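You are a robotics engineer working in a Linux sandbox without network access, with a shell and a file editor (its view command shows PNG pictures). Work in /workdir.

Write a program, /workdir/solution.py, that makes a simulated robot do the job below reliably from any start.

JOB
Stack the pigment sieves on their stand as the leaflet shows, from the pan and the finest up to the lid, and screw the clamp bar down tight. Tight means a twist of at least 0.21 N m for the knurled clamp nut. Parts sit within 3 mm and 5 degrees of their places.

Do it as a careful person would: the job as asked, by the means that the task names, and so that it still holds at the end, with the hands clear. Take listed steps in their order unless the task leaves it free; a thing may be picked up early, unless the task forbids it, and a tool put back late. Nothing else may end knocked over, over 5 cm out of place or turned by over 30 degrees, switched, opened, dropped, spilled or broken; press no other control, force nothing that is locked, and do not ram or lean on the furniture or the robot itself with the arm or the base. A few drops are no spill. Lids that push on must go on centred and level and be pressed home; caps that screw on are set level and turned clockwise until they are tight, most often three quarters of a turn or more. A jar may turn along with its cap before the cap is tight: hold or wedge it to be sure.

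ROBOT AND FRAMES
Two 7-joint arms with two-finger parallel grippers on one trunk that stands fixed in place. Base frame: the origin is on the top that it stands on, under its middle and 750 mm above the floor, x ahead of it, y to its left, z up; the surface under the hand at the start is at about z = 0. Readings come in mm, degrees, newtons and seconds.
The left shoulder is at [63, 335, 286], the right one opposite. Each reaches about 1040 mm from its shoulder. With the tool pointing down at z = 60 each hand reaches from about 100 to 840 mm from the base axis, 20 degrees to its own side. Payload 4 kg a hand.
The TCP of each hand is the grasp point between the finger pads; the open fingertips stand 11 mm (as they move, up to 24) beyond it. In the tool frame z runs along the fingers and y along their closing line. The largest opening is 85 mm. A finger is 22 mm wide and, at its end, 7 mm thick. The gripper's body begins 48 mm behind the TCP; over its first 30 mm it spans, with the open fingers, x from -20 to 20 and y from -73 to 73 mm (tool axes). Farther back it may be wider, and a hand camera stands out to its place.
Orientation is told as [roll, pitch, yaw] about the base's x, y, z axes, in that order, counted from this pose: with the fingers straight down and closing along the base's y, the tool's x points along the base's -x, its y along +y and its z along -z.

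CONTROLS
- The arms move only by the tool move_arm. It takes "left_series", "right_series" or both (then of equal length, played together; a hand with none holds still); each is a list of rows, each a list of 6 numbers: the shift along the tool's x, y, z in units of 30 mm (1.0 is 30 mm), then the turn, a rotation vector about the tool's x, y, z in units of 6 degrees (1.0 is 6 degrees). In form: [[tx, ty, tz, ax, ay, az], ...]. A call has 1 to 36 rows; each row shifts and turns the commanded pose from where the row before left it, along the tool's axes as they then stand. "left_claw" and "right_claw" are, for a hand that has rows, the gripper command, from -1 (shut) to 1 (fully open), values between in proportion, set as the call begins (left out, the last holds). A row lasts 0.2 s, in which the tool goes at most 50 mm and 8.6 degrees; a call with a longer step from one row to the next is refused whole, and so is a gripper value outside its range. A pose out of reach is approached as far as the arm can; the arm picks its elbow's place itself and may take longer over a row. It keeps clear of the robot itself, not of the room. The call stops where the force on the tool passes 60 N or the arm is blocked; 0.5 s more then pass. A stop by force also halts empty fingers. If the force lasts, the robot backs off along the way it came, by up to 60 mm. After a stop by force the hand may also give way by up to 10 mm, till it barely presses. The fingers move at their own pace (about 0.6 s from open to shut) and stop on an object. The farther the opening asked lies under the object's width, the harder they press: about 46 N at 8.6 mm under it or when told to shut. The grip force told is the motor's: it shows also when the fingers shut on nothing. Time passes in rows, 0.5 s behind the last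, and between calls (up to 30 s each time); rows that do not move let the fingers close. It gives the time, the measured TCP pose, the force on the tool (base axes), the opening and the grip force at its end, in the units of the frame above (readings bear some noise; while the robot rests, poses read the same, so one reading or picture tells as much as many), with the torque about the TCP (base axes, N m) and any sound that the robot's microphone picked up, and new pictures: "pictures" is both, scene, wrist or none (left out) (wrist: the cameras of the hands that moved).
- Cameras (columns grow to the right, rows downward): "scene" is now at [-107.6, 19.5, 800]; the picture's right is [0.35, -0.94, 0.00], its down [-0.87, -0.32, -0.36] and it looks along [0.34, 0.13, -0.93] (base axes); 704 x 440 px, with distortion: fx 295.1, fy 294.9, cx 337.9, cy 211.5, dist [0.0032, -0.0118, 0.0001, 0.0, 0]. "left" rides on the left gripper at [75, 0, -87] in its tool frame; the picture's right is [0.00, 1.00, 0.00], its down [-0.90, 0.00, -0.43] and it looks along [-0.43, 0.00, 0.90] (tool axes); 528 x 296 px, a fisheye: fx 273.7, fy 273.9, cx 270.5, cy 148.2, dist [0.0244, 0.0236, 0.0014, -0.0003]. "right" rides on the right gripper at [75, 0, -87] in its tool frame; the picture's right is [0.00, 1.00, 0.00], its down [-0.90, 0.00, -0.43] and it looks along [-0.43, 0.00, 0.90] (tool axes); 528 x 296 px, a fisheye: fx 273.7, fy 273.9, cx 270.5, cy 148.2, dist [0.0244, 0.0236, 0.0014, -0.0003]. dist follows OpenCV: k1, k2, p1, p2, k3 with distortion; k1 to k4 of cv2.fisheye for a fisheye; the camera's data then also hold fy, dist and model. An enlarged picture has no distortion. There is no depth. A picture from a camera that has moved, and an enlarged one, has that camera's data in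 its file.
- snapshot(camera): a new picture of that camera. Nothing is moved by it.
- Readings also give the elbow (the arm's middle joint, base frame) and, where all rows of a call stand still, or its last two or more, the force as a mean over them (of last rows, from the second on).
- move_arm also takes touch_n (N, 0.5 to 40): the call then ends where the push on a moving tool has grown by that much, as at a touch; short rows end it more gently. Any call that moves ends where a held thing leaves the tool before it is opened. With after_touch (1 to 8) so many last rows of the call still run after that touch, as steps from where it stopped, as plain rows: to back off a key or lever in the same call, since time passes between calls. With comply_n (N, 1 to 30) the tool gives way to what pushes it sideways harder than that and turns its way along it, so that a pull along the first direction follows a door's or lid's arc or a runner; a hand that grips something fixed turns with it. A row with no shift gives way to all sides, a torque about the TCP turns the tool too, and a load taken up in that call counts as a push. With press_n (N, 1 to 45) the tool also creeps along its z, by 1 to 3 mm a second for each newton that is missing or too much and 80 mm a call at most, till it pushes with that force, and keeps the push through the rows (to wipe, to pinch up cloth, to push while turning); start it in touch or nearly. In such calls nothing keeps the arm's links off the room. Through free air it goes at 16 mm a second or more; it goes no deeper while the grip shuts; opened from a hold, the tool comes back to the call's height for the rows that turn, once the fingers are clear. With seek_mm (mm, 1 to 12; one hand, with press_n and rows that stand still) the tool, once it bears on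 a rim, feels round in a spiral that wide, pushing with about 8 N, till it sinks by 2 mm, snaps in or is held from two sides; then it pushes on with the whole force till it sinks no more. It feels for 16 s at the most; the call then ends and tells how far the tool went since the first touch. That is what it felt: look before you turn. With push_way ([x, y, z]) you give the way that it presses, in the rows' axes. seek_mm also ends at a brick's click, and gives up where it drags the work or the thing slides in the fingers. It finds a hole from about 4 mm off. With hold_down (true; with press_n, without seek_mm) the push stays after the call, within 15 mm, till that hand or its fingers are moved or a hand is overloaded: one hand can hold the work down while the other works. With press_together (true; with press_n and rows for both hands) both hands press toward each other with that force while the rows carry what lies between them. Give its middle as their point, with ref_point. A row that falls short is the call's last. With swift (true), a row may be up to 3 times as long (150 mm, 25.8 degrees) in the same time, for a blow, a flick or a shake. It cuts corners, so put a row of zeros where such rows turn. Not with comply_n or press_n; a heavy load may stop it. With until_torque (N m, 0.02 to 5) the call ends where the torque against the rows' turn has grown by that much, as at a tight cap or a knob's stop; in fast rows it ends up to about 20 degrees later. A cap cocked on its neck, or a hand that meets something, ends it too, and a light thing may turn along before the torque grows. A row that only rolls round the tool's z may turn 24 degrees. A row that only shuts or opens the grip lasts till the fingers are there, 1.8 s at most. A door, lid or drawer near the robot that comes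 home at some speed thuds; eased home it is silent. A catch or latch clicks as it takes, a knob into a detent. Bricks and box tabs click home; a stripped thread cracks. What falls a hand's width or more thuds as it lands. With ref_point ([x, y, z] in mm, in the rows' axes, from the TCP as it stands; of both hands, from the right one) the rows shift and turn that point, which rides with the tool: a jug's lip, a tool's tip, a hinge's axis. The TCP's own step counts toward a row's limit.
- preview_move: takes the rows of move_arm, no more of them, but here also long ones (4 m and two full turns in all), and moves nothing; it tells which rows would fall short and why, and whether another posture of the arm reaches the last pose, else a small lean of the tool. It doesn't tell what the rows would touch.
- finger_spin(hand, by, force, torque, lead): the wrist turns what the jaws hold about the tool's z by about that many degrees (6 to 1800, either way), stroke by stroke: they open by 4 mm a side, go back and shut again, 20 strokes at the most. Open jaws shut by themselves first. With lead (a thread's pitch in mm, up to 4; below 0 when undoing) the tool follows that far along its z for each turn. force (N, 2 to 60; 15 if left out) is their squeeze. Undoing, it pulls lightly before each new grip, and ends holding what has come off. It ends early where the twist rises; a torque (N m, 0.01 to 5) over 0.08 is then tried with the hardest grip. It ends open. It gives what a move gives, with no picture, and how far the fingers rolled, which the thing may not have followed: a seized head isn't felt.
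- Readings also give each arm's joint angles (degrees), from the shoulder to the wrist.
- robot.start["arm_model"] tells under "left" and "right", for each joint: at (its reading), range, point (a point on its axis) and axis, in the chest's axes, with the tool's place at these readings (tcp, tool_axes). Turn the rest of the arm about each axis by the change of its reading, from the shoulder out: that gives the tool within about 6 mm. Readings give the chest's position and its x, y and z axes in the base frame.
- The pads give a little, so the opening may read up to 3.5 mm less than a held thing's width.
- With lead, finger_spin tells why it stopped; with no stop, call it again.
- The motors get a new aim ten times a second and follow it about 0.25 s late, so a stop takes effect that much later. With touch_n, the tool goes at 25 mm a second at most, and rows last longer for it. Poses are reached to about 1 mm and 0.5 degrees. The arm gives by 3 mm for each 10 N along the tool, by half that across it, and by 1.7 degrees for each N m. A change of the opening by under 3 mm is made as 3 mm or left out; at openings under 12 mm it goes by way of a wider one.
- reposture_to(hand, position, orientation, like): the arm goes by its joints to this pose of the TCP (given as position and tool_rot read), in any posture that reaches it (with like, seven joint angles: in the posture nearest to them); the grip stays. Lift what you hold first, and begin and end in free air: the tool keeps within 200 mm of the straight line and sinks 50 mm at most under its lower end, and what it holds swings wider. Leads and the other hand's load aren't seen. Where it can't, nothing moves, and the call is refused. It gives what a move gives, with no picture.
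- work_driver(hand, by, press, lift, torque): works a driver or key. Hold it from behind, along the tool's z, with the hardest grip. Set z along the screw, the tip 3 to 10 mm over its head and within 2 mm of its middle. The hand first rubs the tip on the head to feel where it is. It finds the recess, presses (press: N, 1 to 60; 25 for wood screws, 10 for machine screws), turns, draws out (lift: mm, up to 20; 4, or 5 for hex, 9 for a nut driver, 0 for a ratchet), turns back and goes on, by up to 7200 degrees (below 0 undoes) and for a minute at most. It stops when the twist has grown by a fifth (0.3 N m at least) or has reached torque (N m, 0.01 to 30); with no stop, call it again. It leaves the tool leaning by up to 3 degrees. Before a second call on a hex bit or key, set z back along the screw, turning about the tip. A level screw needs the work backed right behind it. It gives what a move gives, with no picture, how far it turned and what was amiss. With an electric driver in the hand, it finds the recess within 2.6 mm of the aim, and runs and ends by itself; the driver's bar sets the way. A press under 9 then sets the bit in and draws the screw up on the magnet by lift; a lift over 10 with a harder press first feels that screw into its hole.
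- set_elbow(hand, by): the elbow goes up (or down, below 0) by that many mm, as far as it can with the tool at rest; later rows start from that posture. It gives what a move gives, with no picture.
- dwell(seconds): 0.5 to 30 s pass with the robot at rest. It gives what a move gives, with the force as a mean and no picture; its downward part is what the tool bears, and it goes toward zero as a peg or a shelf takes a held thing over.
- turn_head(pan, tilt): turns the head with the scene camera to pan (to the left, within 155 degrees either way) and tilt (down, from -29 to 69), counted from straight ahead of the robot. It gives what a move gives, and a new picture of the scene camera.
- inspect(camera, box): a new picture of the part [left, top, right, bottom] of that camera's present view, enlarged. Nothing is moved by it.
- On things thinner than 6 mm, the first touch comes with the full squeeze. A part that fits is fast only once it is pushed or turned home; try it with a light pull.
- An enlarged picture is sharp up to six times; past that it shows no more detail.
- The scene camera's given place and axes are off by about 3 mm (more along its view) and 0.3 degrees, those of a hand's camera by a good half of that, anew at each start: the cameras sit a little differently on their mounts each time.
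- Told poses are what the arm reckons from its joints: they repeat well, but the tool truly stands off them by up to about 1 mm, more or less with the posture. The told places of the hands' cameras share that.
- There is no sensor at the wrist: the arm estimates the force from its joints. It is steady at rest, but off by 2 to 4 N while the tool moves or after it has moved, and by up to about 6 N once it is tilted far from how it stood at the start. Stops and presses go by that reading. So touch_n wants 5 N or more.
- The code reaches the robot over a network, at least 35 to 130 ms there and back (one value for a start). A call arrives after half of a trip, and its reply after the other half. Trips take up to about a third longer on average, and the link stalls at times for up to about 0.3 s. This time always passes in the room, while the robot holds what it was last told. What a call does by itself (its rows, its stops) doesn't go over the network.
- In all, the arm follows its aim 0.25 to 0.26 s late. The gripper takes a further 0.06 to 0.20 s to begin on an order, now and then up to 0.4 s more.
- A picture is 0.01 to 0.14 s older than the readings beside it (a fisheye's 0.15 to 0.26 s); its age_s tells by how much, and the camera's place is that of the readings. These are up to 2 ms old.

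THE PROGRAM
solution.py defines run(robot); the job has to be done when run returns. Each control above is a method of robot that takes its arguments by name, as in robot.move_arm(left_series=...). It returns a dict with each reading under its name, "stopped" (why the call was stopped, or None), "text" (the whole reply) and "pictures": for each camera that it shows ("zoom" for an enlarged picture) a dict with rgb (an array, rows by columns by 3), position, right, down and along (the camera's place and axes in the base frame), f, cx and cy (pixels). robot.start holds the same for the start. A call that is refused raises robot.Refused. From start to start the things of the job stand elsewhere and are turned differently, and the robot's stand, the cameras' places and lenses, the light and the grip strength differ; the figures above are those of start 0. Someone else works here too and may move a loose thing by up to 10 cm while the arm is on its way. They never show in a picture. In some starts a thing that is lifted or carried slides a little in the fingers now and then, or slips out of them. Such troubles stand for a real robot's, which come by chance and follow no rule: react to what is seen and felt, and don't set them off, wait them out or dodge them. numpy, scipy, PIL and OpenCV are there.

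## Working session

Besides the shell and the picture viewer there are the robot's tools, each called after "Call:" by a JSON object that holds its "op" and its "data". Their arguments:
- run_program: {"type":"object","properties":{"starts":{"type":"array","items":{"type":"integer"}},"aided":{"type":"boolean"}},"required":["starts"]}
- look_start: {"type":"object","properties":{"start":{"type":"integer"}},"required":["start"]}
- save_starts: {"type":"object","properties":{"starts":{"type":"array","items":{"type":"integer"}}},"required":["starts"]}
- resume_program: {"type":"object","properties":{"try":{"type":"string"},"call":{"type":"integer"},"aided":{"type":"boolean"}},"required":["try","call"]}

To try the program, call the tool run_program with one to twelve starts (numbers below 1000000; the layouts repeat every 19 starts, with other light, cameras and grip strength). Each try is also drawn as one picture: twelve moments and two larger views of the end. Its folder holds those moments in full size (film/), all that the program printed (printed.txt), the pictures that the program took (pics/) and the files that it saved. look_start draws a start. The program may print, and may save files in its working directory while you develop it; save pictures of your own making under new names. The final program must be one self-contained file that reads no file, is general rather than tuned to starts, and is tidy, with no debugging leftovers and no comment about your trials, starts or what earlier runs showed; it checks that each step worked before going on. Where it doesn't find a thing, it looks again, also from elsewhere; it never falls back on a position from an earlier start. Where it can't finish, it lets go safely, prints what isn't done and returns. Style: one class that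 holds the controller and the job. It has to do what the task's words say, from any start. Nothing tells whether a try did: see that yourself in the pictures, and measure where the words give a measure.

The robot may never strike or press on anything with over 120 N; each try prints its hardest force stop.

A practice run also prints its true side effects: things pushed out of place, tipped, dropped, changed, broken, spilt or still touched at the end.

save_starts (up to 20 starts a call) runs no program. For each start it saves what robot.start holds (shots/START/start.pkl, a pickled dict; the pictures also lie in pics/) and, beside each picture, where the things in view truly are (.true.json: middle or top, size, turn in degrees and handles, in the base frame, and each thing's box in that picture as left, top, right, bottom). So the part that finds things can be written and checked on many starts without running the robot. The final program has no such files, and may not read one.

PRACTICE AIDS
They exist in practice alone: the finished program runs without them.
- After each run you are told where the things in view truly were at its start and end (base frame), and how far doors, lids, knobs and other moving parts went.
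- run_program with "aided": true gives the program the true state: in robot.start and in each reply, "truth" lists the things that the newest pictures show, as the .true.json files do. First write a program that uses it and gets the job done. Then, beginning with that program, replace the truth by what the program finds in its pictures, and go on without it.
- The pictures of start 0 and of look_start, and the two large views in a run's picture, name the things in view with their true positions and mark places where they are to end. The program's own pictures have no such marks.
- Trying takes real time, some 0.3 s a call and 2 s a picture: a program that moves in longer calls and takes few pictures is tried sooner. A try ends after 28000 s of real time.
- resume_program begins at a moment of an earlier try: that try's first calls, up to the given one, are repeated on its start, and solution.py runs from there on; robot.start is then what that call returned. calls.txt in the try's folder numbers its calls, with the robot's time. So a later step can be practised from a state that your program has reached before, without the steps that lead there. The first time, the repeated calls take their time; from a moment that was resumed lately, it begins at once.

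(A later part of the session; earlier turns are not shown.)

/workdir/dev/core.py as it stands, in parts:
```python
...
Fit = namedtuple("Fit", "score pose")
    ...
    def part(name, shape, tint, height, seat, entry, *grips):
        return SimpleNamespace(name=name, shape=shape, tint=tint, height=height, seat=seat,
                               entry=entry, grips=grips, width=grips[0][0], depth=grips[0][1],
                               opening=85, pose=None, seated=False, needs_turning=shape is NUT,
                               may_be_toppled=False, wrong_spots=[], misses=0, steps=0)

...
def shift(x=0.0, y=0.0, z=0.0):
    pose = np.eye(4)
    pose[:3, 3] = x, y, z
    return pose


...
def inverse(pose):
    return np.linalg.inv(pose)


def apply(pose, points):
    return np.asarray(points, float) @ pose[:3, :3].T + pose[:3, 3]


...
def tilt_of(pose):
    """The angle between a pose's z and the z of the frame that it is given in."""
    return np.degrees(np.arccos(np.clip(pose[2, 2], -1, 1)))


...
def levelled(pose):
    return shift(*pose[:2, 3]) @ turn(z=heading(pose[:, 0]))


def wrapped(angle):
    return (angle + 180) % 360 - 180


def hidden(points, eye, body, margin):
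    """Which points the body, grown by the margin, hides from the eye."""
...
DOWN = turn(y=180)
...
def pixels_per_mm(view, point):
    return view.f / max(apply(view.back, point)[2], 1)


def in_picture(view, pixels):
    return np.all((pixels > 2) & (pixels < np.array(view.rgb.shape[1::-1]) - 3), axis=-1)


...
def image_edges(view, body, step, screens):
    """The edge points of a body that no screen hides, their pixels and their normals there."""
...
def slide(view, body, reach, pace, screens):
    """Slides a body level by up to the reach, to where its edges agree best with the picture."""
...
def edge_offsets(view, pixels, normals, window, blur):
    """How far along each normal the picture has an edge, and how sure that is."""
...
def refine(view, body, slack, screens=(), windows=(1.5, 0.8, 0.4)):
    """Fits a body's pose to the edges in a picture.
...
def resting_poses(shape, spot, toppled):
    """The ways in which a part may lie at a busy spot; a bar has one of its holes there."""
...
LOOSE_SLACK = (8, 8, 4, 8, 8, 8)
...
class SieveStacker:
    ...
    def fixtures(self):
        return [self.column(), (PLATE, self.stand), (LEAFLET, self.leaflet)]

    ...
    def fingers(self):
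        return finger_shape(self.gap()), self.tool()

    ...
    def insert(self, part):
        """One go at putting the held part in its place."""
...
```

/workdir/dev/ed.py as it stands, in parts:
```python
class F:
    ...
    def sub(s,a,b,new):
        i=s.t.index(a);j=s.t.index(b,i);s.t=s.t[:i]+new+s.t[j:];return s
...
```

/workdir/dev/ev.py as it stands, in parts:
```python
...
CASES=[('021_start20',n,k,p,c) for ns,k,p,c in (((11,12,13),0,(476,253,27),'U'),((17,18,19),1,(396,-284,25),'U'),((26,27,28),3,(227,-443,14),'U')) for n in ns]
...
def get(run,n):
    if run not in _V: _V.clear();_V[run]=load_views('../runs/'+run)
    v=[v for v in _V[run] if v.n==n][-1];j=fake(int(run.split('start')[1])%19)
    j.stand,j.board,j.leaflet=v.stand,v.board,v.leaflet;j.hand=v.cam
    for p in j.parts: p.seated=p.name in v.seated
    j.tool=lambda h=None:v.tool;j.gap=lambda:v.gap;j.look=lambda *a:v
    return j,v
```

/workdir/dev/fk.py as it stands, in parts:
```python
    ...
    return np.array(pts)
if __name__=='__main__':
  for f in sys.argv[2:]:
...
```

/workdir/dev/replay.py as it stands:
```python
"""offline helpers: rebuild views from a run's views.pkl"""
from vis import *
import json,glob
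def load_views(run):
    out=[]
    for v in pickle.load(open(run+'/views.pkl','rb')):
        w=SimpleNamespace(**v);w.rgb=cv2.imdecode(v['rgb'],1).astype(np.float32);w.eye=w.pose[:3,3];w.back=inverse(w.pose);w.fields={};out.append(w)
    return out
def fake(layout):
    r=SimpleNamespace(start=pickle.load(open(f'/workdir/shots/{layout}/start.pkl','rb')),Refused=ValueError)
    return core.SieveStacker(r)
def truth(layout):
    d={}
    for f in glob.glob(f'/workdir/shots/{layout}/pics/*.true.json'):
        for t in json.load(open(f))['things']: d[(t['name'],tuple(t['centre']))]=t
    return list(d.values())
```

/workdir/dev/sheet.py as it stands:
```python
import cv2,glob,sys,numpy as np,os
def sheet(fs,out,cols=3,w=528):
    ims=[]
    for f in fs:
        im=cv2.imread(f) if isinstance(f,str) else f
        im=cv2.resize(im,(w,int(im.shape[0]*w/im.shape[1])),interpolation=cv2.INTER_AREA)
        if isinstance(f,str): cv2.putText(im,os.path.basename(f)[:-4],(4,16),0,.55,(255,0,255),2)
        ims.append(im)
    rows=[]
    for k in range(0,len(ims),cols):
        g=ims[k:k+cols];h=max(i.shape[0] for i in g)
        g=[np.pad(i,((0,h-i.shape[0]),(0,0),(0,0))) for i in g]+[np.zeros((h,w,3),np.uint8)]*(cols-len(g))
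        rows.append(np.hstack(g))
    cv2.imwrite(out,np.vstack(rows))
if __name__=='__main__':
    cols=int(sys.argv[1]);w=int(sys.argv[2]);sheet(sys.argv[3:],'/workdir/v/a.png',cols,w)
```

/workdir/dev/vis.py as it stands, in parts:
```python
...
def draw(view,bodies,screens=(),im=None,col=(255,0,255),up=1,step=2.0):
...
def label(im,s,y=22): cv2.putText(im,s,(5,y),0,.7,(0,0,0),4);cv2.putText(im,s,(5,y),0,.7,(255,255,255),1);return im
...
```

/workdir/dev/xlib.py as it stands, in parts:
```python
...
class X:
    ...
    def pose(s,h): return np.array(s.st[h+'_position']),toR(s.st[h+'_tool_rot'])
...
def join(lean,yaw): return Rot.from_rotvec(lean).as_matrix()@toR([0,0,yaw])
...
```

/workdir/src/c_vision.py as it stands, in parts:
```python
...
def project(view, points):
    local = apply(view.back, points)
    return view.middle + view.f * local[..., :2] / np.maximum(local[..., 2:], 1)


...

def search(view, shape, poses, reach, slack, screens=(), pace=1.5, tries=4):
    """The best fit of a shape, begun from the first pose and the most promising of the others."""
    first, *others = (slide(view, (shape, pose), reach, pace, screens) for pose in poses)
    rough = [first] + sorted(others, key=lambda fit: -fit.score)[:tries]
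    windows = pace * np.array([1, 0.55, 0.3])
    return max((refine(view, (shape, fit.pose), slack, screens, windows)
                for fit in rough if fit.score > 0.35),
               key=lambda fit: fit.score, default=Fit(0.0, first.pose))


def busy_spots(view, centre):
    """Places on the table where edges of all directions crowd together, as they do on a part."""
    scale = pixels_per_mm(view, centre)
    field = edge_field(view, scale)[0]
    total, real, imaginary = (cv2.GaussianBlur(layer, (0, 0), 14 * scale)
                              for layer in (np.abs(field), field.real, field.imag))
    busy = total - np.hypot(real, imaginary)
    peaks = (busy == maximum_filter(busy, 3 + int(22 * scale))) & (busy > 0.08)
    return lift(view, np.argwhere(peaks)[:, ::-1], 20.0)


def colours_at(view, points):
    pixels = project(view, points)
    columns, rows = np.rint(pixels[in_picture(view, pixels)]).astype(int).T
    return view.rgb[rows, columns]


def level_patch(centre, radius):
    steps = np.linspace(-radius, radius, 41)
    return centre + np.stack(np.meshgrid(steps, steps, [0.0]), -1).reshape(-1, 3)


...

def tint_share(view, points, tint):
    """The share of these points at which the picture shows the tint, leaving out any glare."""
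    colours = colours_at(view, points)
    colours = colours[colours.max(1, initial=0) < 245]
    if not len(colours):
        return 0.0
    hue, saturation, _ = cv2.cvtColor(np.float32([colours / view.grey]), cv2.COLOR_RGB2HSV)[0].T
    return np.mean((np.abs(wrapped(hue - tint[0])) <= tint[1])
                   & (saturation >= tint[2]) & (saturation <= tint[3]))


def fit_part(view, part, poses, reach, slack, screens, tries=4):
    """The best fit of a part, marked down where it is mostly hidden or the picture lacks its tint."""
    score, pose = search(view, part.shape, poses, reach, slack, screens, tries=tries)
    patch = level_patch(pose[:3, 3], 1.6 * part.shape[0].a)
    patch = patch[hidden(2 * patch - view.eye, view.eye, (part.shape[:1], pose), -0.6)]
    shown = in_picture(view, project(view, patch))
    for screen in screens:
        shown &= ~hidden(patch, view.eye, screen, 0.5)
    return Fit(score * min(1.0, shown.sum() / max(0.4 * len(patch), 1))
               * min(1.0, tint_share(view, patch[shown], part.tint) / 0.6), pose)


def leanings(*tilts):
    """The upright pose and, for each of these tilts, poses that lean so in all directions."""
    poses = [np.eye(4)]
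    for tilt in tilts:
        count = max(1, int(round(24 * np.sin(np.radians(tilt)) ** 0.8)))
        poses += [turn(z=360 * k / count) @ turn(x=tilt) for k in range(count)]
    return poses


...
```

```bash
cd /workdir && cat dev/vis.py dev/trace.py dev/ed.py dev/brief.py; cat dev/flip.py
```

```text
import sys,pickle,time;sys.path.insert(0,'/workdir/dev')
import build;open('/workdir/dev/core.py','w').write(build.text())
import core
from core import *
from sheet import sheet
np.set_printoptions(precision=2,suppress=True,linewidth=200)
def draw(view,bodies,screens=(),im=None,col=(255,0,255),up=1,step=2.0):
    if im is None:
        im=np.ascontiguousarray(view.rgb[:,:,::-1].astype(np.uint8))
        if up!=1: im=cv2.resize(im,None,fx=up,fy=up,interpolation=cv2.INTER_CUBIC)
    for b in bodies:
        _,px,_=image_edges(view,b,step,screens)
        for u in (px+.5)*up-.5:
            if abs(u).max()<5000: cv2.circle(im,(int(u[0]*16),int(u[1]*16)),16,col,-1,cv2.LINE_AA,4)
    return im
def label(im,s,y=22): cv2.putText(im,s,(5,y),0,.7,(0,0,0),4);cv2.putText(im,s,(5,y),0,.7,(255,255,255),1);return im
def shape_of(n): return core.PAN if 'pan' in n else core.LID if 'lid' in n else core.BAR if 'bar' in n else core.NUT if 'nut' in n else core.STAND if 'stand' in n else core.SIEVE
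def tilts(*ts):
    return [np.eye(4)]+[turn(t*np.cos(a),t*np.sin(a)) for t in ts for a in np.linspace(0,2*np.pi,12,False)]
"""dev-only tracing: wraps the controller, writes trace.txt, overlays and a pickle of every view"""
import time,pickle,os,traceback,cv2,numpy as np
np.set_printoptions(precision=1,suppress=True,linewidth=250)
def install(G):
    C=G['SieveStacker'];out=open('trace.txt','w');depth=[0];J=[None];os.makedirs('fit',exist_ok=True);n=[0];views=[]
    def log(*a): print('%6.1f'%(J[0].state['time'] if J[0] else 0),' '*depth[0],*a,file=out,flush=True)
    G['_log']=log
    def P(T): return f"{T[:3,3]} tilt {G['tilt_of'](T):.1f}"
    def TL(j):
        T=j.tool();return f"{j.hand[0]} {T[:3,3]} lean {G['tilt_of'](T@G['DOWN']):.0f} tw {G['twist_of'](j.shoulders[j.hand],T):.0f} gap {j.gap()} J {np.round(j.state[j.hand+'_joint angles']).astype(int).tolist()}"
    def short(v):
        if isinstance(v,np.ndarray): return P(v) if v.shape==(4,4) else str(v) if v.size<7 else '..'
        if hasattr(v,'name'): return v.name
        return str(v)[:30] if isinstance(v,(str,int,float,bool,np.bool_,type(None))) else '..'
    def wrap(name,enter=True,post=None):
        if not hasattr(C,name): return
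        f=getattr(C,name)
        def g(self,*a,**k):
            J[0]=self;t0=time.process_time()
            if enter: log('>',name,*map(short,a))
            depth[0]+=1
            try: r=f(self,*a,**k)
            finally: depth[0]-=1
            if post:
                s=post(self,r,*a)
                if s: log(name,s,'(%.1fs)'%(time.process_time()-t0))
            return r
        setattr(C,name,g)
    def held(j): h=j.load.held;return f"held {h[:3,3]} pitch {G['pitch_in'](h):.1f} meas {j.load.trusted}"
    for m in ('pick','insert','hunt','set_down','screw_down','let_go'): wrap(m)
    step=C.step;last=[None]
    def step2(self,part):
        J[0]=self
        if part is not last[0]: last[0]=part;log('> place',part.name)
        return step(self,part)
    C.step=step2
    wrap('park',False,lambda j,r,h:None if abs(j.joints()[2])<40 else f'wound up {j.joints()}')
    wrap('twist',False,lambda j,r:'%.2f'%r)
    wrap('find_fixtures',False,lambda j,r:f"{j.stand[:2,3]} {j.board[:2,3]} {j.leaflet[:2,3]}")
    wrap('calibrate_hand',False,lambda j,r,h:f"{h} {j.cameras[h].correction[:3,3]} {j.stand[:2,3]}")
    wrap('identify',False,lambda j,r,v,ps,*a:'; '.join(f"{p.name[:6]} {None if p.pose is None else p.pose[:3,3].round().astype(int).tolist()+[round(G['tilt_of'](p.pose))]}" for p in ps))
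    wrap('travel',False,lambda j,r,g,*a:TL(j) if r else f'FAILED to {g[:3,3]} '+TL(j))
    wrap('route',False,lambda j,r,*a:None if r else 'none')
    wrap('send',False,lambda j,r,*a:None if r else f"stopped: {j.state['stopped']} F {j.state[j.hand+'_wrist_force']}")
    wrap('move',False,lambda j,r,g,*a:None if r else f'short of {g[:3,3]} '+TL(j))
    wrap('feel',False,lambda j,r,g,*a:f"left {(G['inverse'](j.tool())@g)[:3,3]} "+TL(j))
    wrap('check_hold',False,lambda j,r,*a:held(j) if r else 'DROPPED')
    wrap('measure_seat',False,lambda j,r,p,*a:f"{(r-j.stand@p.seat)[:2,3]}")
    wrap('check_seat',False,lambda j,r,p:f"{p.seated} "+(P(G['inverse'](j.stand@p.seat)@p.pose) if p.pose is not None else 'lost'))
    def tf(name):
        f=G[name]
        def g(view,*a,**k):
            r=f(view,*a,**k)
            import inspect as I
            caller=I.stack(0)[1].function
            if caller in ('identify','search','<genexpr>','fit_part'): return r
            shape=a[0].shape if name=='fit_part' else a[0] if name=='search' else a[0][0]
            if not hasattr(view,'im'):
                n[0]+=1;view.n=n[0];view.im=np.ascontiguousarray(view.rgb[:,:,::-1].astype(np.uint8));view.k=0
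            screens=a[4] if name=='fit_part' else a[2] if name=='refine' and len(a)>2 else ()
            for u in G['image_edges'](view,(shape,r.pose),3.0,screens)[1]:
                if abs(u).max()<5000: cv2.circle(view.im,(int(u[0]*16),int(u[1]*16)),16,[(255,0,255),(255,255,0),(0,255,255)][view.k%3],-1,cv2.LINE_AA,4)
            cv2.putText(view.im,f'{caller} {r.score:.2f}',(4,40+20*view.k),0,.6,(255,255,255),2);view.k+=1
            cv2.imwrite(f'fit/{view.n:03d}.jpg',view.im)
            log(f'fit#{view.n} {caller} {r.score:.2f} {P(r.pose)}');return r
        G[name]=g
    for m in ('fit_part','search','refine'): tf(m)
    look=C.look
    def look2(self,cam,pts):
        v=look(self,cam,pts)
        views.append(dict(t=self.state['time'],cam=cam,rgb=cv2.imencode('.png',v.rgb.astype(np.uint8))[1],pose=v.pose,f=v.f,middle=v.middle,grey=v.grey,n=n[0]+1,tool=self.tool(cam) if cam!='scene' else None,gap=self.gap(),
             stand=self.stand,board=self.board,leaflet=self.leaflet,held=None if not self.load else self.load.held,seated=[p.name for p in self.parts if p.seated]));return v
    C.look=look2
    class Spy:
        def __init__(s,r): s.r=r
        def __getattr__(s,k):
            f=getattr(s.r,k)
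            if k not in('finger_spin','preview_move','move_arm','reposture_to'): return f
            def g(**kw):
                if k=='reposture_to': log('DEV reposture');log('from',J[0].joints())
                r=f(**kw)
                if k=='reposture_to': log('to',r[J[0].hand+'_joint angles'],r[J[0].hand+'_position'])
                ex=[l for l in r['text'].split('\n') if not l.startswith(('left_','right_','chest','head','time','left joints allow','right joints allow'))]
                if k=='preview_move': ex=[x[:150] for x in ex]
                if k=='finger_spin' or (k=='preview_move' and 'every row is in reach' not in r['text']) or (k=='move_arm' and ex and not r['stopped']): log(k,r.get('stopped'),ex)
                return r
            return g
    def run(robot,go=None):
        t0=time.time();j=C(Spy(robot));J[0]=j
        import json
        cfg=json.load(open('/workdir/dev/cfg.json')) if os.path.exists('/workdir/dev/cfg.json') else {}
        if cfg.get('hook'): exec(open('/workdir/dev/'+cfg['hook']).read(),dict(G,j=j,log=log,cfg=cfg,robot=robot))
        work=j.work
        def work2():
            try: work()
            except RuntimeError: raise
            except Exception: log(traceback.format_exc());raise
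        j.work=work2;log(os.getcwd())
        try: go(j) if go else j.run()
        except Exception: log(traceback.format_exc());raise
        finally:
            log('real %.0f s cpu %.0f s'%(time.time()-t0,time.process_time()));pickle.dump(views,open('views.pkl','wb'))
    return run
class F:
    def __init__(s,p): s.p='/workdir/'+p;s.t=open(s.p).read()
    def rep(s,a,b):
        assert s.t.count(a)==1,(s.t.count(a),a);s.t=s.t.replace(a,b);return s
    def sub(s,a,b,new):
        i=s.t.index(a);j=s.t.index(b,i);s.t=s.t[:i]+new+s.t[j:];return s
    def __enter__(s): return s
    def __exit__(s,e,*a):
        if e is None: open(s.p,'w').write(s.t)
"""short digest of traced runs"""
import sys,re,os
for d in sys.argv[1:]:
    L=open(d+'/trace.txt').read().split('\n');out=[];cur=None
    for l in L:
        s=l[7:].strip()
        if s.startswith('> place'): out.append('| '+s[8:].replace('clamp ','').split()[0]+':')
        elif s.startswith('> pick'): out.append('p')
        elif s.startswith('> insert'): out.append('I')
        elif s.startswith('> hunt'): out.append('HUNT')
        elif s.startswith('> set_down'): out.append('DOWN')
        elif 'DROPPED' in s: out.append('DROP@%s'%l[:6].strip())
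        elif s.startswith('feel'): out.append('f%.0f'%float(re.findall(r'-?[\d.]+',s)[2]))
        elif 'FAILED' in s: out.append('noway')
        elif s.startswith('move short'): out.append('short')
        elif s.startswith('send stopped') and 'as was asked' not in s: out.append('STOP(%s)'%s[14:70])
        elif s.startswith('check_seat') and 'True' not in s: out.append('UNSEATED')
        elif s.startswith('finger_spin'): out.append('s'+re.search(r'rolled: (-?\d+)',s).group(1)+('T' if 'torque asked' in s else '' if 'None' in s else '?'))
        elif s.startswith('twist'): out.append('t'+s.split()[1])
        elif s.startswith('DEV'): out.append(s)
        elif s.startswith('real'): out.append('|| '+l[:6].strip()+' '+s)
        elif 'Traceback' in s: out.append('CRASH')
        elif re.search(r'sound|thud|click|crack',s): out.append('SND')
    print(os.path.basename(d),' '.join(out),'|',open(d+'/printed.txt').read().strip()[-150:].replace('\n',' '))
# dev hook: turns parts over (or on their side) first, takes views of them, then lets the job go on
core=grasp_pose.__globals__
for p in j.parts: p.needs_turning=False
def flip(part,lean,pitch=55):
    keep=core['PITCHES'];core['PITCHES']=(pitch,)
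    for _ in range(4):
        if not j.load and part.pose is not None: j.pick(part)
    core['PITCHES']=keep;part.misses=0
    if not j.load: log('DEV noflip');return
    held=j.load.held;others=j.fixtures()+j.loose_bodies();options=[]
    spots=apply(j.board,[(x,y,11) for x in range(-300,301,40) for y in range(-80,81,40)])
    for spot in spots:
        room=min(distance_to(b,spot+(0,0,20)) for b in others)
        if room<50: continue
        for yaw in range(0,360,20):
            turned=turn(z=yaw)@DOWN@turn(y=lean);low=j.lowest_point(turned);rest=turned@held
            for z in (2,12,24):
                pose=shift(*(spot+(0,0,z)-(*rest[:2,3],low)))@turned
                options.append((z+0.02*max(0,90-room)**2+j.strain(j.hand,pose),j.hand,pose))
    choices=j.ranked(options,part.width+12,lambda p:[p,shift(z=60)@p,p@shift(z=-50)],j.obstacles(),8.0)
    pose=j.go_to_best(choices,lambda p:shift(z=60)@p)
    if pose is None:
        log('DEV noplace')
        if j.load: j.set_down()
        return
    j.move(pose,20.);rest=j.tool()@held
    j.release(part.width+16,50);j.move(shift(z=70)@j.tool())
    log('DEV flipped %s %.0f'%(part.name[:5],tilt_of(rest)));log('at',rest[:3,3])
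    part.may_be_toppled=True;j.refused=[]
    if not j.look_down(part,rest[:3,3]): part.pose=None;return
    if cfg.get('views'):
        n=0
        for yaw in range(0,360,30):
            for ln in (0,):
                g=shift(*part.pose[:2,3],150)@turn(z=yaw)@DOWN@turn(y=ln)
                if n<3 and abs(twist_of(j.shoulders[j.hand],g))<100 and yaw%60==0 and j.travel(g): n+=1;j.sight(part,22)
_cal=j.calibrate_hand
def cal(hand):
    _cal(hand)
    if hand=='right':
        for k,lean in cfg['flip']:
            if j.parts[k].pose is not None: flip(j.parts[k],lean)
        for p in j.parts: p.pose=None
        j.survey()
        if cfg.get('stop'): raise RuntimeError('flipped')
j.calibrate_hand=cal
```

```bash
cd /workdir/dev && export OMP_NUM_THREADS=1 OPENBLAS_NUM_THREADS=1 && cat > ev2.py <<'E'
from ev import *
import sys
def evidence(view, body, screens):
    scale = pixels_per_mm(view, body[1][:3, 3]); window = max(0.4 * scale, 1.0)
    _, pixels, normals = image_edges(view, body, 1.0, screens)
    shown = in_picture(view, pixels); pixels, normals = pixels[shown], normals[shown]
    if not len(pixels): return 0.0
    offsets, sure = edge_offsets(view, pixels, normals, window, window / 3)
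    cells = np.rint((pixels + offsets[:, None] * normals) / (1.5 * scale))
    order = np.argsort(-sure)
    _, first = np.unique(cells[order], axis=0, return_index=True)
    return (sure[order][first] - 0.3).sum()
def twin(shape,pose):
    s=max(shape,key=lambda s:s.a);m=(s.low+s.high)/2
    return pose@shift(z=m)@DOWN@shift(z=-m)
def srch(view,shape,poses,reach,slack,screens,tries,mode,pace=1.5):
    first,*others=(slide(view,(shape,p),reach,pace,screens) for p in poses)
    others.sort(key=lambda f:-f.score);rough=[first]
    if 'g' in mode:
        for side in range(3): rough+=[f for f in others if tilt_of(f.pose)//60.1==side][:tries]
    else: rough+=others[:tries]
    w=pace*np.array([1,.55,.3])
    fits=[refine(view,(shape,f.pose),slack,screens,w) for f in rough if f.score>.35]
    if not fits: return Fit(0,first.pose),0
    key=(lambda f:evidence(view,(shape,f.pose),screens)) if 'e' in mode else (lambda f:f.score)
    best=max(fits,key=key)
    if 't' in mode: best=max((best,refine(view,(shape,twin(shape,best.pose)),slack,screens,w)),key=key)
    return best,evidence(view,(shape,best.pose),screens)
if __name__=='__main__':
  for run,n,k,p,c in CASES:
    j,v=get(run,n);part=j.parts[k];scr=[*j.fixtures(),j.fingers()]
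    ground=11 if (np.abs(apply(inverse(j.board),p)[:2])<(360,150)).all() else 0
    poses=resting_poses(part.shape,(p[0]+5,p[1]-4,7),True)
    out=[]
    for mode in ('e','eg','egt'):
        t=time.time();f,e=srch(v,part.shape,poses,22,LOOSE_SLACK,scr,4,mode)
        t=tilt_of(f.pose);cl='U' if t<55 else 'O' if t>125 else 'L'
        away=f.pose[:3,2]@(f.pose[:3,3]-v.eye)>0
        out.append('%s%s %3.0f%s s%.2f e%3.0f d%4.1f z%3.0f'%(' ' if cl==c else '!',cl,t,'a' if away else ' ',f.score,e,np.linalg.norm(f.pose[:2,3]-p[:2]),f.pose[2,3]-p[2]))
    print(run[2:].replace('_start','/'),n,k,c,' |'.join(out),flush=True)
E
time python3 ev2.py
```

```text
1/20 11 0 U  U   0  s0.81 e188 d 0.9 z  1 | U   0  s0.81 e188 d 0.9 z  1 | U   0  s0.81 e188 d 0.9 z  1
1/20 12 0 U  U   0  s0.79 e183 d 1.3 z  0 | U   0  s0.80 e186 d 1.3 z  0 | U   0  s0.80 e186 d 1.3 z  0
1/20 13 0 U  U   0  s0.68 e131 d 1.2 z  0 | U   0  s0.68 e131 d 1.2 z  0 | U   0  s0.68 e131 d 1.2 z  0
1/20 17 1 U  U   1  s0.78 e188 d 1.0 z  1 | U   1  s0.78 e188 d 1.0 z  1 | U   1  s0.78 e188 d 1.0 z  1
1/20 18 1 U  U   1  s0.83 e195 d 1.2 z  1 | U   1  s0.83 e195 d 1.2 z  1 | U   1  s0.83 e195 d 1.2 z  1
1/20 19 1 U  U   1  s0.86 e202 d 1.6 z  0 | U   1  s0.86 e202 d 1.6 z  0 | U   1  s0.86 e202 d 1.6 z  0
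1/20 26 3 U  U   0  s0.80 e191 d 1.2 z  2 | U   0  s0.80 e191 d 1.2 z  2 | U   0  s0.80 e191 d 1.2 z  2
1/20 27 3 U  U   0  s0.79 e188 d 1.0 z  2 | U   0  s0.79 e188 d 1.0 z  2 | U   0  s0.79 e188 d 1.0 z  2
1/20 28 3 U  U   0  s0.84 e199 d 1.2 z  2 | U   0  s0.84 e199 d 1.2 z  2 | U   0  s0.84 e199 d 1.2 z  2
1/23 18 1 U  U   1  s0.72 e167 d 1.3 z  0 | U   1  s0.72 e167 d 1.3 z  0 | U   1  s0.72 e167 d 1.3 z  0
1/23 19 1 U  U   1  s0.85 e196 d 1.3 z  0 | U   1  s0.85 e196 d 1.3 z  0 | U   1  s0.85 e196 d 1.3 z  0
1/23 20 1 U  U   1  s0.86 e191 d 1.0 z  0 | U   1  s0.86 e191 d 1.0 z  0 | U   1  s0.86 e191 d 1.0 z  0
1/23 24 2 U  U   0  s0.68 e154 d 0.5 z -0 | U   0  s0.68 e154 d 0.5 z -0 | U   0  s0.68 e154 d 0.5 z -0
1/23 25 2 U  U   1  s0.80 e178 d 0.4 z -0 | U   1  s0.80 e178 d 0.4 z -0 | U   1  s0.80 e178 d 0.4 z -0
1/23 26 2 U  U   1  s0.82 e181 d 0.4 z  0 | U   1  s0.82 e181 d 0.4 z  0 | U   1  s0.82 e181 d 0.4 z  0
1/23 36 4 U  U   0  s0.76 e189 d 0.9 z  0 | U   0  s0.76 e189 d 0.9 z  0 | U   0  s0.76 e189 d 0.9 z  0
1/23 37 4 U  U   0  s0.80 e188 d 0.5 z  0 | U   0  s0.80 e188 d 0.5 z  0 | U   0  s0.80 e188 d 0.5 z  0
1/23 38 4 U  U   1  s0.79 e195 d 0.1 z  0 | U   1  s0.79 e195 d 0.1 z  0 | U   1  s0.79 e195 d 0.1 z  0
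1/23 42 5 U !O 178a s0.71 e114 d 0.7 z  2 |!O 178a s0.71 e114 d 0.7 z  2 | U   1  s0.63 e163 d 0.1 z -0
1/23 43 5 U  U   1  s0.77 e187 d 0.6 z -0 | U   1  s0.77 e187 d 0.6 z -0 | U   1  s0.77 e187 d 0.6 z -0
1/23 44 5 U  U   1  s0.78 e200 d 0.7 z  0 | U   1  s0.78 e200 d 0.7 z  0 | U   1  s0.78 e200 d 0.7 z  0
1/23 49 6 U  U   0  s0.76 e 97 d 1.0 z -2 | U   0  s0.76 e 97 d 1.0 z -2 | U   0  s0.76 e 97 d 1.0 z -2
1/23 50 6 U  U   0  s0.84 e119 d 0.7 z -1 | U   0  s0.84 e119 d 0.7 z -1 | U   0  s0.84 e119 d 0.7 z -1
1/23 51 6 U  U   1  s0.85 e115 d 1.0 z -1 | U   1  s0.85 e115 d 1.0 z -1 | U   1  s0.85 e115 d 1.0 z -1
1/26 16 1 U  U   1  s0.84 e197 d 0.9 z  1 | U   1  s0.84 e197 d 0.9 z  1 | U   1  s0.84 e197 d 0.9 z  1
1/26 17 1 U  U   1  s0.84 e203 d 0.9 z  1 | U   1  s0.84 e203 d 0.9 z  1 | U   1  s0.84 e203 d 0.9 z  1
1/26 22 2 U  U   1  s0.81 e184 d 1.5 z  1 | U   1  s0.81 e184 d 1.5 z  1 | U   1  s0.81 e184 d 1.5 z  1
1/26 23 2 U  U   1  s0.82 e185 d 1.5 z  1 | U   1  s0.82 e185 d 1.5 z  1 | U   1  s0.82 e185 d 1.5 z  1
1/26 28 3 O  O 177a s0.65 e129 d 0.3 z -1 | O 177a s0.65 e129 d 0.3 z -1 | O 177a s0.65 e129 d 0.3 z -1
1/26 29 3 O  O 180a s0.79 e156 d 0.7 z -0 | O 180a s0.79 e156 d 0.7 z -0 | O 180a s0.79 e156 d 0.7 z -0
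1/26 30 3 O  O 179a s0.83 e162 d 0.5 z  0 | O 179a s0.83 e162 d 0.5 z  0 | O 179a s0.83 e162 d 0.5 z  0
1/26 38 5 U !O 167a s0.67 e 94 d 1.3 z  7 | U  24  s0.57 e 99 d 2.7 z  2 | U  24  s0.57 e 99 d 2.7 z  2
1/26 39 5 U  U   1  s0.76 e186 d 0.5 z  0 | U   1  s0.76 e186 d 0.5 z  0 | U   1  s0.76 e186 d 0.5 z  0
1/26 40 5 U  U   1  s0.74 e184 d 0.4 z  0 | U   1  s0.74 e184 d 0.4 z  0 | U   1  s0.74 e184 d 0.4 z  0
1/26 44 6 O  O 175a s0.80 e135 d 0.8 z  1 | O 175a s0.80 e135 d 0.8 z  1 | O 175a s0.80 e135 d 0.8 z  1
1/26 45 6 O  O 178a s0.76 e117 d 1.1 z -2 | O 178a s0.76 e117 d 1.1 z -2 | O 178a s0.76 e117 d 1.1 z -2
1/26 46 6 O  O 179a s0.72 e105 d 0.8 z -1 | O 179a s0.72 e105 d 0.8 z -1 | O 179a s0.72 e105 d 0.8 z -1
1/26 50 8 U  U   1  s0.63 e 42 d 0.2 z -1 | U   1  s0.63 e 42 d 0.2 z -1 | U   1  s0.63 e 42 d 0.2 z -1
1/26 51 8 U  U   1  s0.63 e 43 d 0.9 z -1 | U   1  s0.63 e 43 d 0.9 z -1 | U   1  s0.63 e 43 d 0.9 z -1
1/26 52 8 U  U   1  s0.66 e 45 d 0.8 z -0 | U   1  s0.66 e 45 d 0.8 z -0 | U   1  s0.66 e 45 d 0.8 z -0
1/26 56 8 L  L  90a s0.70 e 57 d 0.4 z  0 | L  90a s0.70 e 57 d 0.4 z  0 | L  90a s0.70 e 57 d 0.4 z  0
1/26 57 8 L  L  89a s0.81 e 42 d 0.4 z -0 | L  89a s0.81 e 42 d 0.4 z -0 | L  89a s0.81 e 42 d 0.4 z -0
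1/26 58 8 L  L  90  s0.75 e 53 d 0.4 z  0 | L  90  s0.75 e 53 d 0.4 z  0 | L  90  s0.75 e 53 d 0.4 z  0
8/40 39 4 U  U  19  s0.68 e151 d 1.2 z -0 | U  16  s0.80 e187 d 1.1 z -0 | U  16  s0.80 e187 d 1.1 z -0
8/40 40 4 U !O 167a s0.81 e140 d 1.0 z  6 | U  15  s0.79 e193 d 0.5 z -0 | U  15  s0.79 e193 d 0.5 z -0
8/40 41 4 U !O 159a s0.47 e 57 d 5.0 z 13 | U  16  s0.81 e183 d 0.5 z -0 | U  16  s0.81 e183 d 0.5 z -0
8/40 42 4 U  U  17  s0.80 e183 d 1.0 z -0 | U  17  s0.80 e183 d 1.0 z -0 | U  17  s0.80 e183 d 1.0 z -0
8/40 43 4 U !O 169a s0.63 e 95 d 0.8 z  3 | U  16  s0.81 e183 d 0.6 z -1 | U  16  s0.81 e183 d 0.6 z -1
8/40 44 4 U !O 171a s0.56 e 74 d 1.9 z  6 | U  15  s0.74 e175 d 1.0 z -1 | U  15  s0.74 e175 d 1.0 z -1
0/47 65 9 L  L  90a s0.67 e 53 d 2.0 z  0 | L  90a s0.67 e 53 d 2.0 z  0 | L  90a s0.67 e 53 d 2.0 z  0
0/47 66 9 L  L  91  s0.65 e 41 d 2.1 z  0 | L  91  s0.65 e 41 d 2.1 z  0 | L  91a s0.64 e 56 d 1.2 z -1
0/19 78 9 L  L  91  s0.63 e 36 d 1.6 z  2 | L  92a s0.57 e 48 d 6.3 z  2 | L  92a s0.57 e 48 d 6.3 z  2
0/19 79 9 L  L  94a s0.51 e 27 d 9.0 z  3 | L  94a s0.51 e 27 d 9.0 z  3 | L  90  s0.62 e 44 d 0.6 z  1
0/19 75 9 U  U  41  s0.73 e 52 d 1.4 z  1 | U  41  s0.73 e 52 d 1.4 z  1 | U  41  s0.73 e 52 d 1.4 z  1
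0/19 76 9 U  U  41  s0.66 e 50 d 0.7 z  2 | U  41  s0.66 e 50 d 0.7 z  2 | U  41  s0.66 e 50 d 0.7 z  2
0/19 77 9 U !O 132a s0.45 e  8 d 6.8 z 12 |!L  86a s0.33 e  9 d 6.2 z  7 |!L  86a s0.33 e  9 d 6.2 z  7
0/40 76 9 U  U   1  s0.65 e 48 d 0.8 z -2 | U   1  s0.65 e 48 d 0.8 z -2 | U   1  s0.65 e 48 d 0.8 z -2
0/40 77 9 U  U   0  s0.70 e 48 d 1.4 z -2 | U   0  s0.70 e 48 d 1.4 z -2 | U   0  s0.70 e 48 d 1.4 z -2
0/40 78 9 U  U   1  s0.65 e 48 d 1.4 z -2 | U   1  s0.65 e 48 d 1.4 z -2 | U   1  s0.65 e 48 d 1.4 z -2
0/40 79 9 U  U   1  s0.67 e 47 d 0.7 z -1 | U   1  s0.67 e 47 d 0.7 z -1 | U   1  s0.67 e 47 d 0.7 z -1
1/23 11 0 - !L  85  s0.37 e 11 d 3.6 z -0 |!U  15  s0.53 e 21 d31.9 z -1 |!O 166a s0.50 e 23 d33.2 z  5
1/23 12 0 - !L  69  s0.44 e  5 d12.9 z  9 |!L  69  s0.44 e  5 d12.9 z  9 |!L  69  s0.44 e  5 d12.9 z  9
1/23 13 0 - !L  67  s0.42 e 17 d23.5 z  9 |!L  67  s0.42 e 17 d23.5 z  9 |!L  67  s0.42 e 17 d23.5 z  9
real	1m40.824s
user	1m39.509s
sys	0m0.761s
```

```bash
cd /workdir/dev && export OMP_NUM_THREADS=1 OPENBLAS_NUM_THREADS=1 && python3 - <<'E'
from ed import F
with F('src/c_vision.py') as f:
    f.sub('def search(','def busy_spots(','''def evidence(view, body, screens):
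    """How much of the picture's edges a body explains, less its edges that the picture lacks."""
    scale = pixels_per_mm(view, body[1][:3, 3])
    window = max(0.4 * scale, 1.0)
    _, pixels, normals = image_edges(view, body, 1.0, screens)
    shown = in_picture(view, pixels)
    offsets, sure = edge_offsets(view, pixels[shown], normals[shown], window, window / 3)
    order = np.argsort(-sure)
    cells = np.rint((pixels[shown] + offsets[:, None] * normals[shown]) / (1.5 * scale))
    return (sure[order][np.unique(cells[order], axis=0, return_index=True)[1]] - 0.3).sum()


def search(view, shape, poses, reach, slack, screens=(), pace=1.5, tries=4, variants=lambda pose: ()):
    """The fit of a shape that has the most evidence.

    It is begun from the first pose, from the most promising of the others that stand upright, lie
    and are overturned, and at last from the variants of the best so far.
    """
    def best_of(starts, *fits):
        windows = pace * np.array([1, 0.55, 0.3])
        fits += tuple(refine(view, (shape, pose), slack, screens, windows)
                      for score, pose in starts if score > 0.35)
        return max(fits, key=lambda fit: evidence(view, (shape, fit.pose), screens),
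                   default=Fit(0.0, first.pose))

    first, *others = (slide(view, (shape, pose), reach, pace, screens) for pose in poses)
    others.sort(key=lambda fit: -fit.score)
    sides = ([fit for fit in others if tilt_of(fit.pose) // 61 == side] for side in range(3))
    best = best_of([first] + [fit for fits in sides for fit in fits[:tries]])
    return best_of([Fit(best.score, pose) for pose in variants(best.pose)], best)


''')
    f.sub('def tint_share(','def leanings(','''def tint_share(view, points, tint):
    """The share of these points at which the picture shows the tint; glare counts for little."""
    colours = colours_at(view, points)
    if not len(colours):
        return 0.0
    hue, saturation, _ = cv2.cvtColor(np.float32([colours / view.grey]), cv2.COLOR_RGB2HSV)[0].T
    tinted = (np.abs(wrapped(hue - tint[0])) <= tint[1]) & (saturation >= tint[2]) & (saturation <= tint[3])
    glare = np.sum(~tinted & (colours.max(1) > 225))
    return (tinted.sum() + 0.05 * glare) / (len(colours) - 0.9 * glare)


def fit_part(view, part, poses, reach, slack, screens, tries=4):
    """The best fit of a part, marked down where it is mostly hidden or the picture lacks its tint."""
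    def look_alikes(pose):
        widest = max(part.shape, key=lambda solid: solid.a)
        upended = pose @ shift(z=widest.low + widest.high) @ DOWN
        return [upended, levelled(pose), levelled(upended)] * part.may_be_toppled

    score, pose = search(view, part.shape, poses, reach, slack, screens, tries=tries, variants=look_alikes)
    patch = level_patch(pose[:3, 3], 1.6 * part.shape[0].a)
    patch = patch[hidden(2 * patch - view.eye, view.eye, (part.shape[:1], pose), -0.6)]
    shown = in_picture(view, project(view, patch))
    for screen in screens:
        shown &= ~hidden(patch, view.eye, screen, 0.5)
    return Fit(score * min(1.0, shown.sum() / max(0.4 * len(patch), 1))
               * min(1.0, tint_share(view, patch[shown], part.tint) / 0.6), pose)


''')
E
cat > ev3.py <<'E'
from ev import *
CASES+=[('020_start56',68,9,None,'U')]
for run,n,k,p,c in CASES:
    if p is None: continue
    j,v=get(run,n);part=j.parts[k];part.may_be_toppled=True;scr=[*j.fixtures(),j.fingers()]
    poses=resting_poses(part.shape,(p[0]+5,p[1]-4,7),True)
    t0=time.time();f=fit_part(v,part,poses,22,LOOSE_SLACK,scr,3);t0=time.time()-t0
    t=tilt_of(f.pose);cl='U' if t<55 else 'O' if t>125 else 'L';away=f.pose[:3,2]@(f.pose[:3,3]-v.eye)>0
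    patch = level_patch(f.pose[:3, 3], 1.6 * part.shape[0].a);patch = patch[hidden(2 * patch - v.eye, v.eye, (part.shape[:1], f.pose), -0.6)]
    for s in scr: patch=patch[~hidden(patch,v.eye,s,.5)]
    sh=[tint_share(v,patch,q.tint) for q in (j.parts[:6] if k<6 else [j.parts[6],j.parts[8]])]
    print(run[2:].replace('_start','/'),n,k,c,'%s%s %3.0f%s s%.2f e%3.0f d%4.1f z%3.0f %.1fs'%(' ' if cl==c else '!',cl,t,'a' if away else ' ',f.score,evidence(v,(part.shape,f.pose),scr),np.linalg.norm(f.pose[:2,3]-p[:2]),f.pose[2,3]-p[2],t0),np.array(sh),flush=True)
E
python3 ev3.py
```

```text
1/20 11 0 U  U   0  s0.81 e188 d 0.9 z  1 0.7s [0.93 0.   0.   0.   0.   0.  ]
1/20 12 0 U  U   0  s0.80 e186 d 1.3 z  0 0.6s [0.85 0.   0.   0.02 0.   0.  ]
1/20 13 0 U  U   0  s0.68 e131 d 1.2 z  0 0.7s [0.93 0.   0.   0.   0.   0.  ]
1/20 17 1 U  U   1  s0.78 e188 d 1.0 z  1 0.7s [0.05 0.94 0.   0.   0.   0.  ]
1/20 18 1 U  U   1  s0.83 e195 d 1.2 z  1 0.7s [0.02 0.97 0.   0.   0.   0.  ]
1/20 19 1 U  U   1  s0.86 e202 d 1.6 z  0 0.6s [0.04 0.94 0.   0.   0.   0.  ]
1/20 26 3 U  U   0  s0.80 e191 d 1.2 z  2 0.6s [0. 0. 0. 1. 0. 0.]
1/20 27 3 U  U   0  s0.79 e188 d 1.0 z  2 0.6s [0.   0.   0.   0.99 0.   0.  ]
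1/20 28 3 U  U   0  s0.84 e199 d 1.2 z  2 0.7s [0. 0. 0. 1. 0. 0.]
1/23 18 1 U  U   1  s0.72 e167 d 1.3 z  0 0.7s [0.14 0.83 0.   0.   0.   0.  ]
1/23 19 1 U  U   1  s0.85 e196 d 1.3 z  0 0.6s [0.07 0.93 0.01 0.01 0.01 0.01]
1/23 20 1 U  U   1  s0.86 e191 d 1.0 z  0 0.6s [0.09 0.93 0.01 0.01 0.01 0.01]
1/23 24 2 U  U   0  s0.44 e154 d 0.5 z -0 0.6s [0.61 0.   0.39 0.   0.   0.  ]
1/23 25 2 U  U   1  s0.80 e178 d 0.4 z -0 0.6s [0.28 0.   0.72 0.   0.   0.  ]
1/23 26 2 U  U   1  s0.82 e181 d 0.4 z  0 0.6s [0.22 0.   0.79 0.   0.   0.  ]
1/23 36 4 U  U   0  s0.76 e189 d 0.9 z  0 0.7s [0.01 0.   0.   0.   0.96 0.01]
1/23 37 4 U  U   0  s0.80 e188 d 0.5 z  0 0.6s [0.01 0.01 0.01 0.01 0.93 0.03]
1/23 38 4 U  U   1  s0.79 e195 d 0.1 z  0 0.6s [0.04 0.02 0.02 0.02 0.94 0.03]
1/23 42 5 U  U   6  s0.55 e105 d 2.1 z -2 0.6s [0.03 0.02 0.02 0.02 0.02 0.92]
1/23 43 5 U  U   1  s0.77 e187 d 0.6 z -0 0.7s [0.04 0.01 0.01 0.01 0.01 0.89]
1/23 44 5 U  U   1  s0.78 e200 d 0.7 z  0 0.7s [0.06 0.02 0.02 0.02 0.02 0.94]
1/23 49 6 U  U   0  s0.76 e 97 d 1.0 z -2 0.6s [0.99 0.  ]
1/23 50 6 U  U   0  s0.84 e119 d 0.7 z -1 0.6s [0.99 0.  ]
1/23 51 6 U  U   1  s0.85 e115 d 1.0 z -1 0.6s [1. 0.]
1/26 16 1 U  U   1  s0.84 e197 d 0.9 z  1 0.7s [0.08 0.89 0.   0.   0.   0.  ]
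1/26 17 1 U  U   1  s0.84 e203 d 0.9 z  1 0.7s [0.02 0.97 0.   0.   0.   0.  ]
1/26 22 2 U  U   1  s0.81 e184 d 1.5 z  1 0.7s [0.12 0.   0.88 0.   0.   0.  ]
1/26 23 2 U  U   1  s0.82 e185 d 1.5 z  1 0.7s [0.13 0.   0.87 0.   0.   0.  ]
1/26 28 3 O  O 177a s0.65 e129 d 0.3 z -1 0.7s [0.08 0.08 0.08 0.91 0.08 0.08]
1/26 29 3 O  O 180a s0.79 e156 d 0.7 z -0 0.7s [0.05 0.05 0.05 0.97 0.05 0.05]
1/26 30 3 O  O 179a s0.83 e162 d 0.5 z  0 0.7s [0.   0.   0.   0.98 0.   0.  ]
1/26 38 5 U  U  24  s0.57 e 99 d 2.7 z  2 0.7s [0.12 0.   0.   0.   0.   0.83]
1/26 39 5 U  U   1  s0.76 e186 d 0.5 z  0 0.7s [0.   0.   0.   0.   0.   0.98]
1/26 40 5 U  U   1  s0.74 e184 d 0.4 z  0 0.7s [0.02 0.   0.   0.   0.   0.97]
1/26 44 6 O  O 175a s0.80 e135 d 0.8 z  1 0.6s [1.  0.5]
1/26 45 6 O  O 178a s0.76 e117 d 1.1 z -2 0.6s [1. 0.]
1/26 46 6 O  O 179a s0.72 e105 d 0.8 z -1 0.6s [1. 0.]
1/26 50 8 U  U   1  s0.63 e 42 d 0.2 z -1 0.5s [0.87 0.63]
1/26 51 8 U  U   1  s0.63 e 43 d 0.9 z -1 0.4s [0.   0.93]
1/26 52 8 U  U   1  s0.66 e 45 d 0.8 z -0 0.4s [0.   0.92]
1/26 56 8 L  L  90a s0.70 e 57 d 0.4 z  0 0.5s [0.09 0.98]
1/26 57 8 L  L  89a s0.81 e 42 d 0.4 z -0 0.5s [0.02 1.  ]
1/26 58 8 L  L  90  s0.75 e 53 d 0.4 z  0 0.4s [0.   0.75]
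8/40 39 4 U  U  16  s0.80 e187 d 1.1 z -0 0.9s [0.02 0.02 0.02 0.02 0.82 0.4 ]
8/40 40 4 U  U  15  s0.79 e193 d 0.5 z -0 0.8s [0.02 0.01 0.01 0.01 0.88 0.12]
8/40 41 4 U  U  16  s0.81 e183 d 0.5 z -0 0.8s [0.02 0.01 0.01 0.01 0.96 0.04]
8/40 42 4 U  U  17  s0.80 e183 d 1.0 z -0 0.9s [0.03 0.03 0.03 0.03 0.82 0.39]
8/40 43 4 U  U  16  s0.81 e183 d 0.6 z -1 0.9s [0.05 0.02 0.02 0.02 0.95 0.09]
8/40 44 4 U  U  15  s0.74 e175 d 1.0 z -1 0.9s [0.02 0.01 0.01 0.01 0.92 0.1 ]
0/47 65 9 L  L  90a s0.67 e 53 d 2.0 z  0 0.7s [0.   0.99]
0/47 66 9 L  L  91a s0.64 e 56 d 1.2 z -1 0.7s [0. 1.]
0/19 78 9 L  L  92a s0.61 e 55 d 3.9 z  1 0.6s [0. 1.]
0/19 79 9 L  L  90  s0.62 e 44 d 0.6 z  1 0.7s [0.   0.99]
0/19 75 9 U  U  41  s0.73 e 52 d 1.4 z  1 0.6s [0.   0.99]
0/19 76 9 U  U  41  s0.66 e 50 d 0.7 z  2 0.6s [0. 1.]
0/19 77 9 U !L  86a s0.32 e  9 d 6.2 z  7 0.7s [0.08 0.58]
0/40 76 9 U  U   1  s0.65 e 48 d 0.8 z -2 0.6s [0.   0.95]
0/40 77 9 U  U   0  s0.70 e 48 d 1.4 z -2 0.6s [0. 1.]
0/40 78 9 U  U   1  s0.65 e 48 d 1.4 z -2 0.7s [0.   0.94]
0/40 79 9 U  U   1  s0.67 e 47 d 0.7 z -1 0.8s [0.   0.97]
1/23 11 0 - !O 166a s0.18 e 23 d33.2 z  5 0.6s [1. 0. 0. 0. 0. 0.]
1/23 12 0 - !L  61  s0.09 e  2 d25.8 z 11 0.5s [0.13 0.   0.   0.   0.   0.  ]
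1/23 13 0 - !L  67  s0.39 e 17 d23.5 z  9 0.6s [0.92 0.02 0.02 0.02 0.02 0.03]
```

```bash
cd /workdir/dev && export OMP_NUM_THREADS=1 OPENBLAS_NUM_THREADS=1 && cat > /tmp/t.py <<'E'
import sys;sys.path.insert(0,'/workdir/dev')
from ev import *
ims=[]
for run,n,k,p,c in CASES:
    if (run[-2:],n) not in (('23',24),('23',42),('26',38),('19',77),('23',18),('26',50)): continue
    j,v=get(run,n);part=j.parts[k];part.may_be_toppled=True;scr=[*j.fixtures(),j.fingers()]
    f=fit_part(v,part,resting_poses(part.shape,(p[0]+5,p[1]-4,7),True),22,LOOSE_SLACK,scr,3)
    patch = level_patch(f.pose[:3, 3], 1.6 * part.shape[0].a);patch = patch[hidden(2 * patch - v.eye, v.eye, (part.shape[:1], f.pose), -0.6)]
    col=colours_at(v,patch);h,s,_=cv2.cvtColor(np.float32([col / v.grey]), cv2.COLOR_RGB2HSV)[0].T
    print(run,n,v.grey,np.percentile(s,[10,25,50,75,90]),np.percentile(h,[10,25,50,75,90]),np.percentile(col.max(1),[10,50,90]))
    cv2.imwrite(f'/tmp/c{len(ims)}.png',label(draw(v,[(part.shape,f.pose)],scr,step=5),f'{run} {n}'));ims.append(0)
E
python3 /tmp/t.py; cd ..; python3 dev/sheet.py 3 420 /tmp/c[0-5].png
```

```text
021_start23 18 [157. 152. 137.] [0.27 0.35 0.44 0.49 0.6 ] [224.87 226.31 229.06 233.66 237.53] [ 48.   71.5 212. ]
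021_start23 24 [157. 152. 137.] [0.15 0.2  0.27 0.31 0.41] [100.23 109.27 116.33 123.73 127.2 ] [ 45.   72.  189.8]
021_start23 42 [157. 152. 137.] [0.4  0.44 0.56 0.67 0.74] [  1.2    2.29   4.49 356.3  358.7 ] [ 59.  99. 243.]
021_start26 38 [113. 115. 111.] [0.17 0.47 0.55 0.66 0.73] [  0.48   1.66   3.76 355.79 359.08] [ 65.  150.5 213.4]
021_start26 50 [113. 115. 111.] [0.01 0.01 0.03 0.06 0.46] [ 38.82  63.7   71.41 130.25 212.36] [108. 238. 240.]
020_start19 77 [110. 119. 113.] [0.38 0.42 0.58 0.69 0.72] [29.61 31.39 38.2  40.66 42.28] [ 78.  115.  167.2]
```

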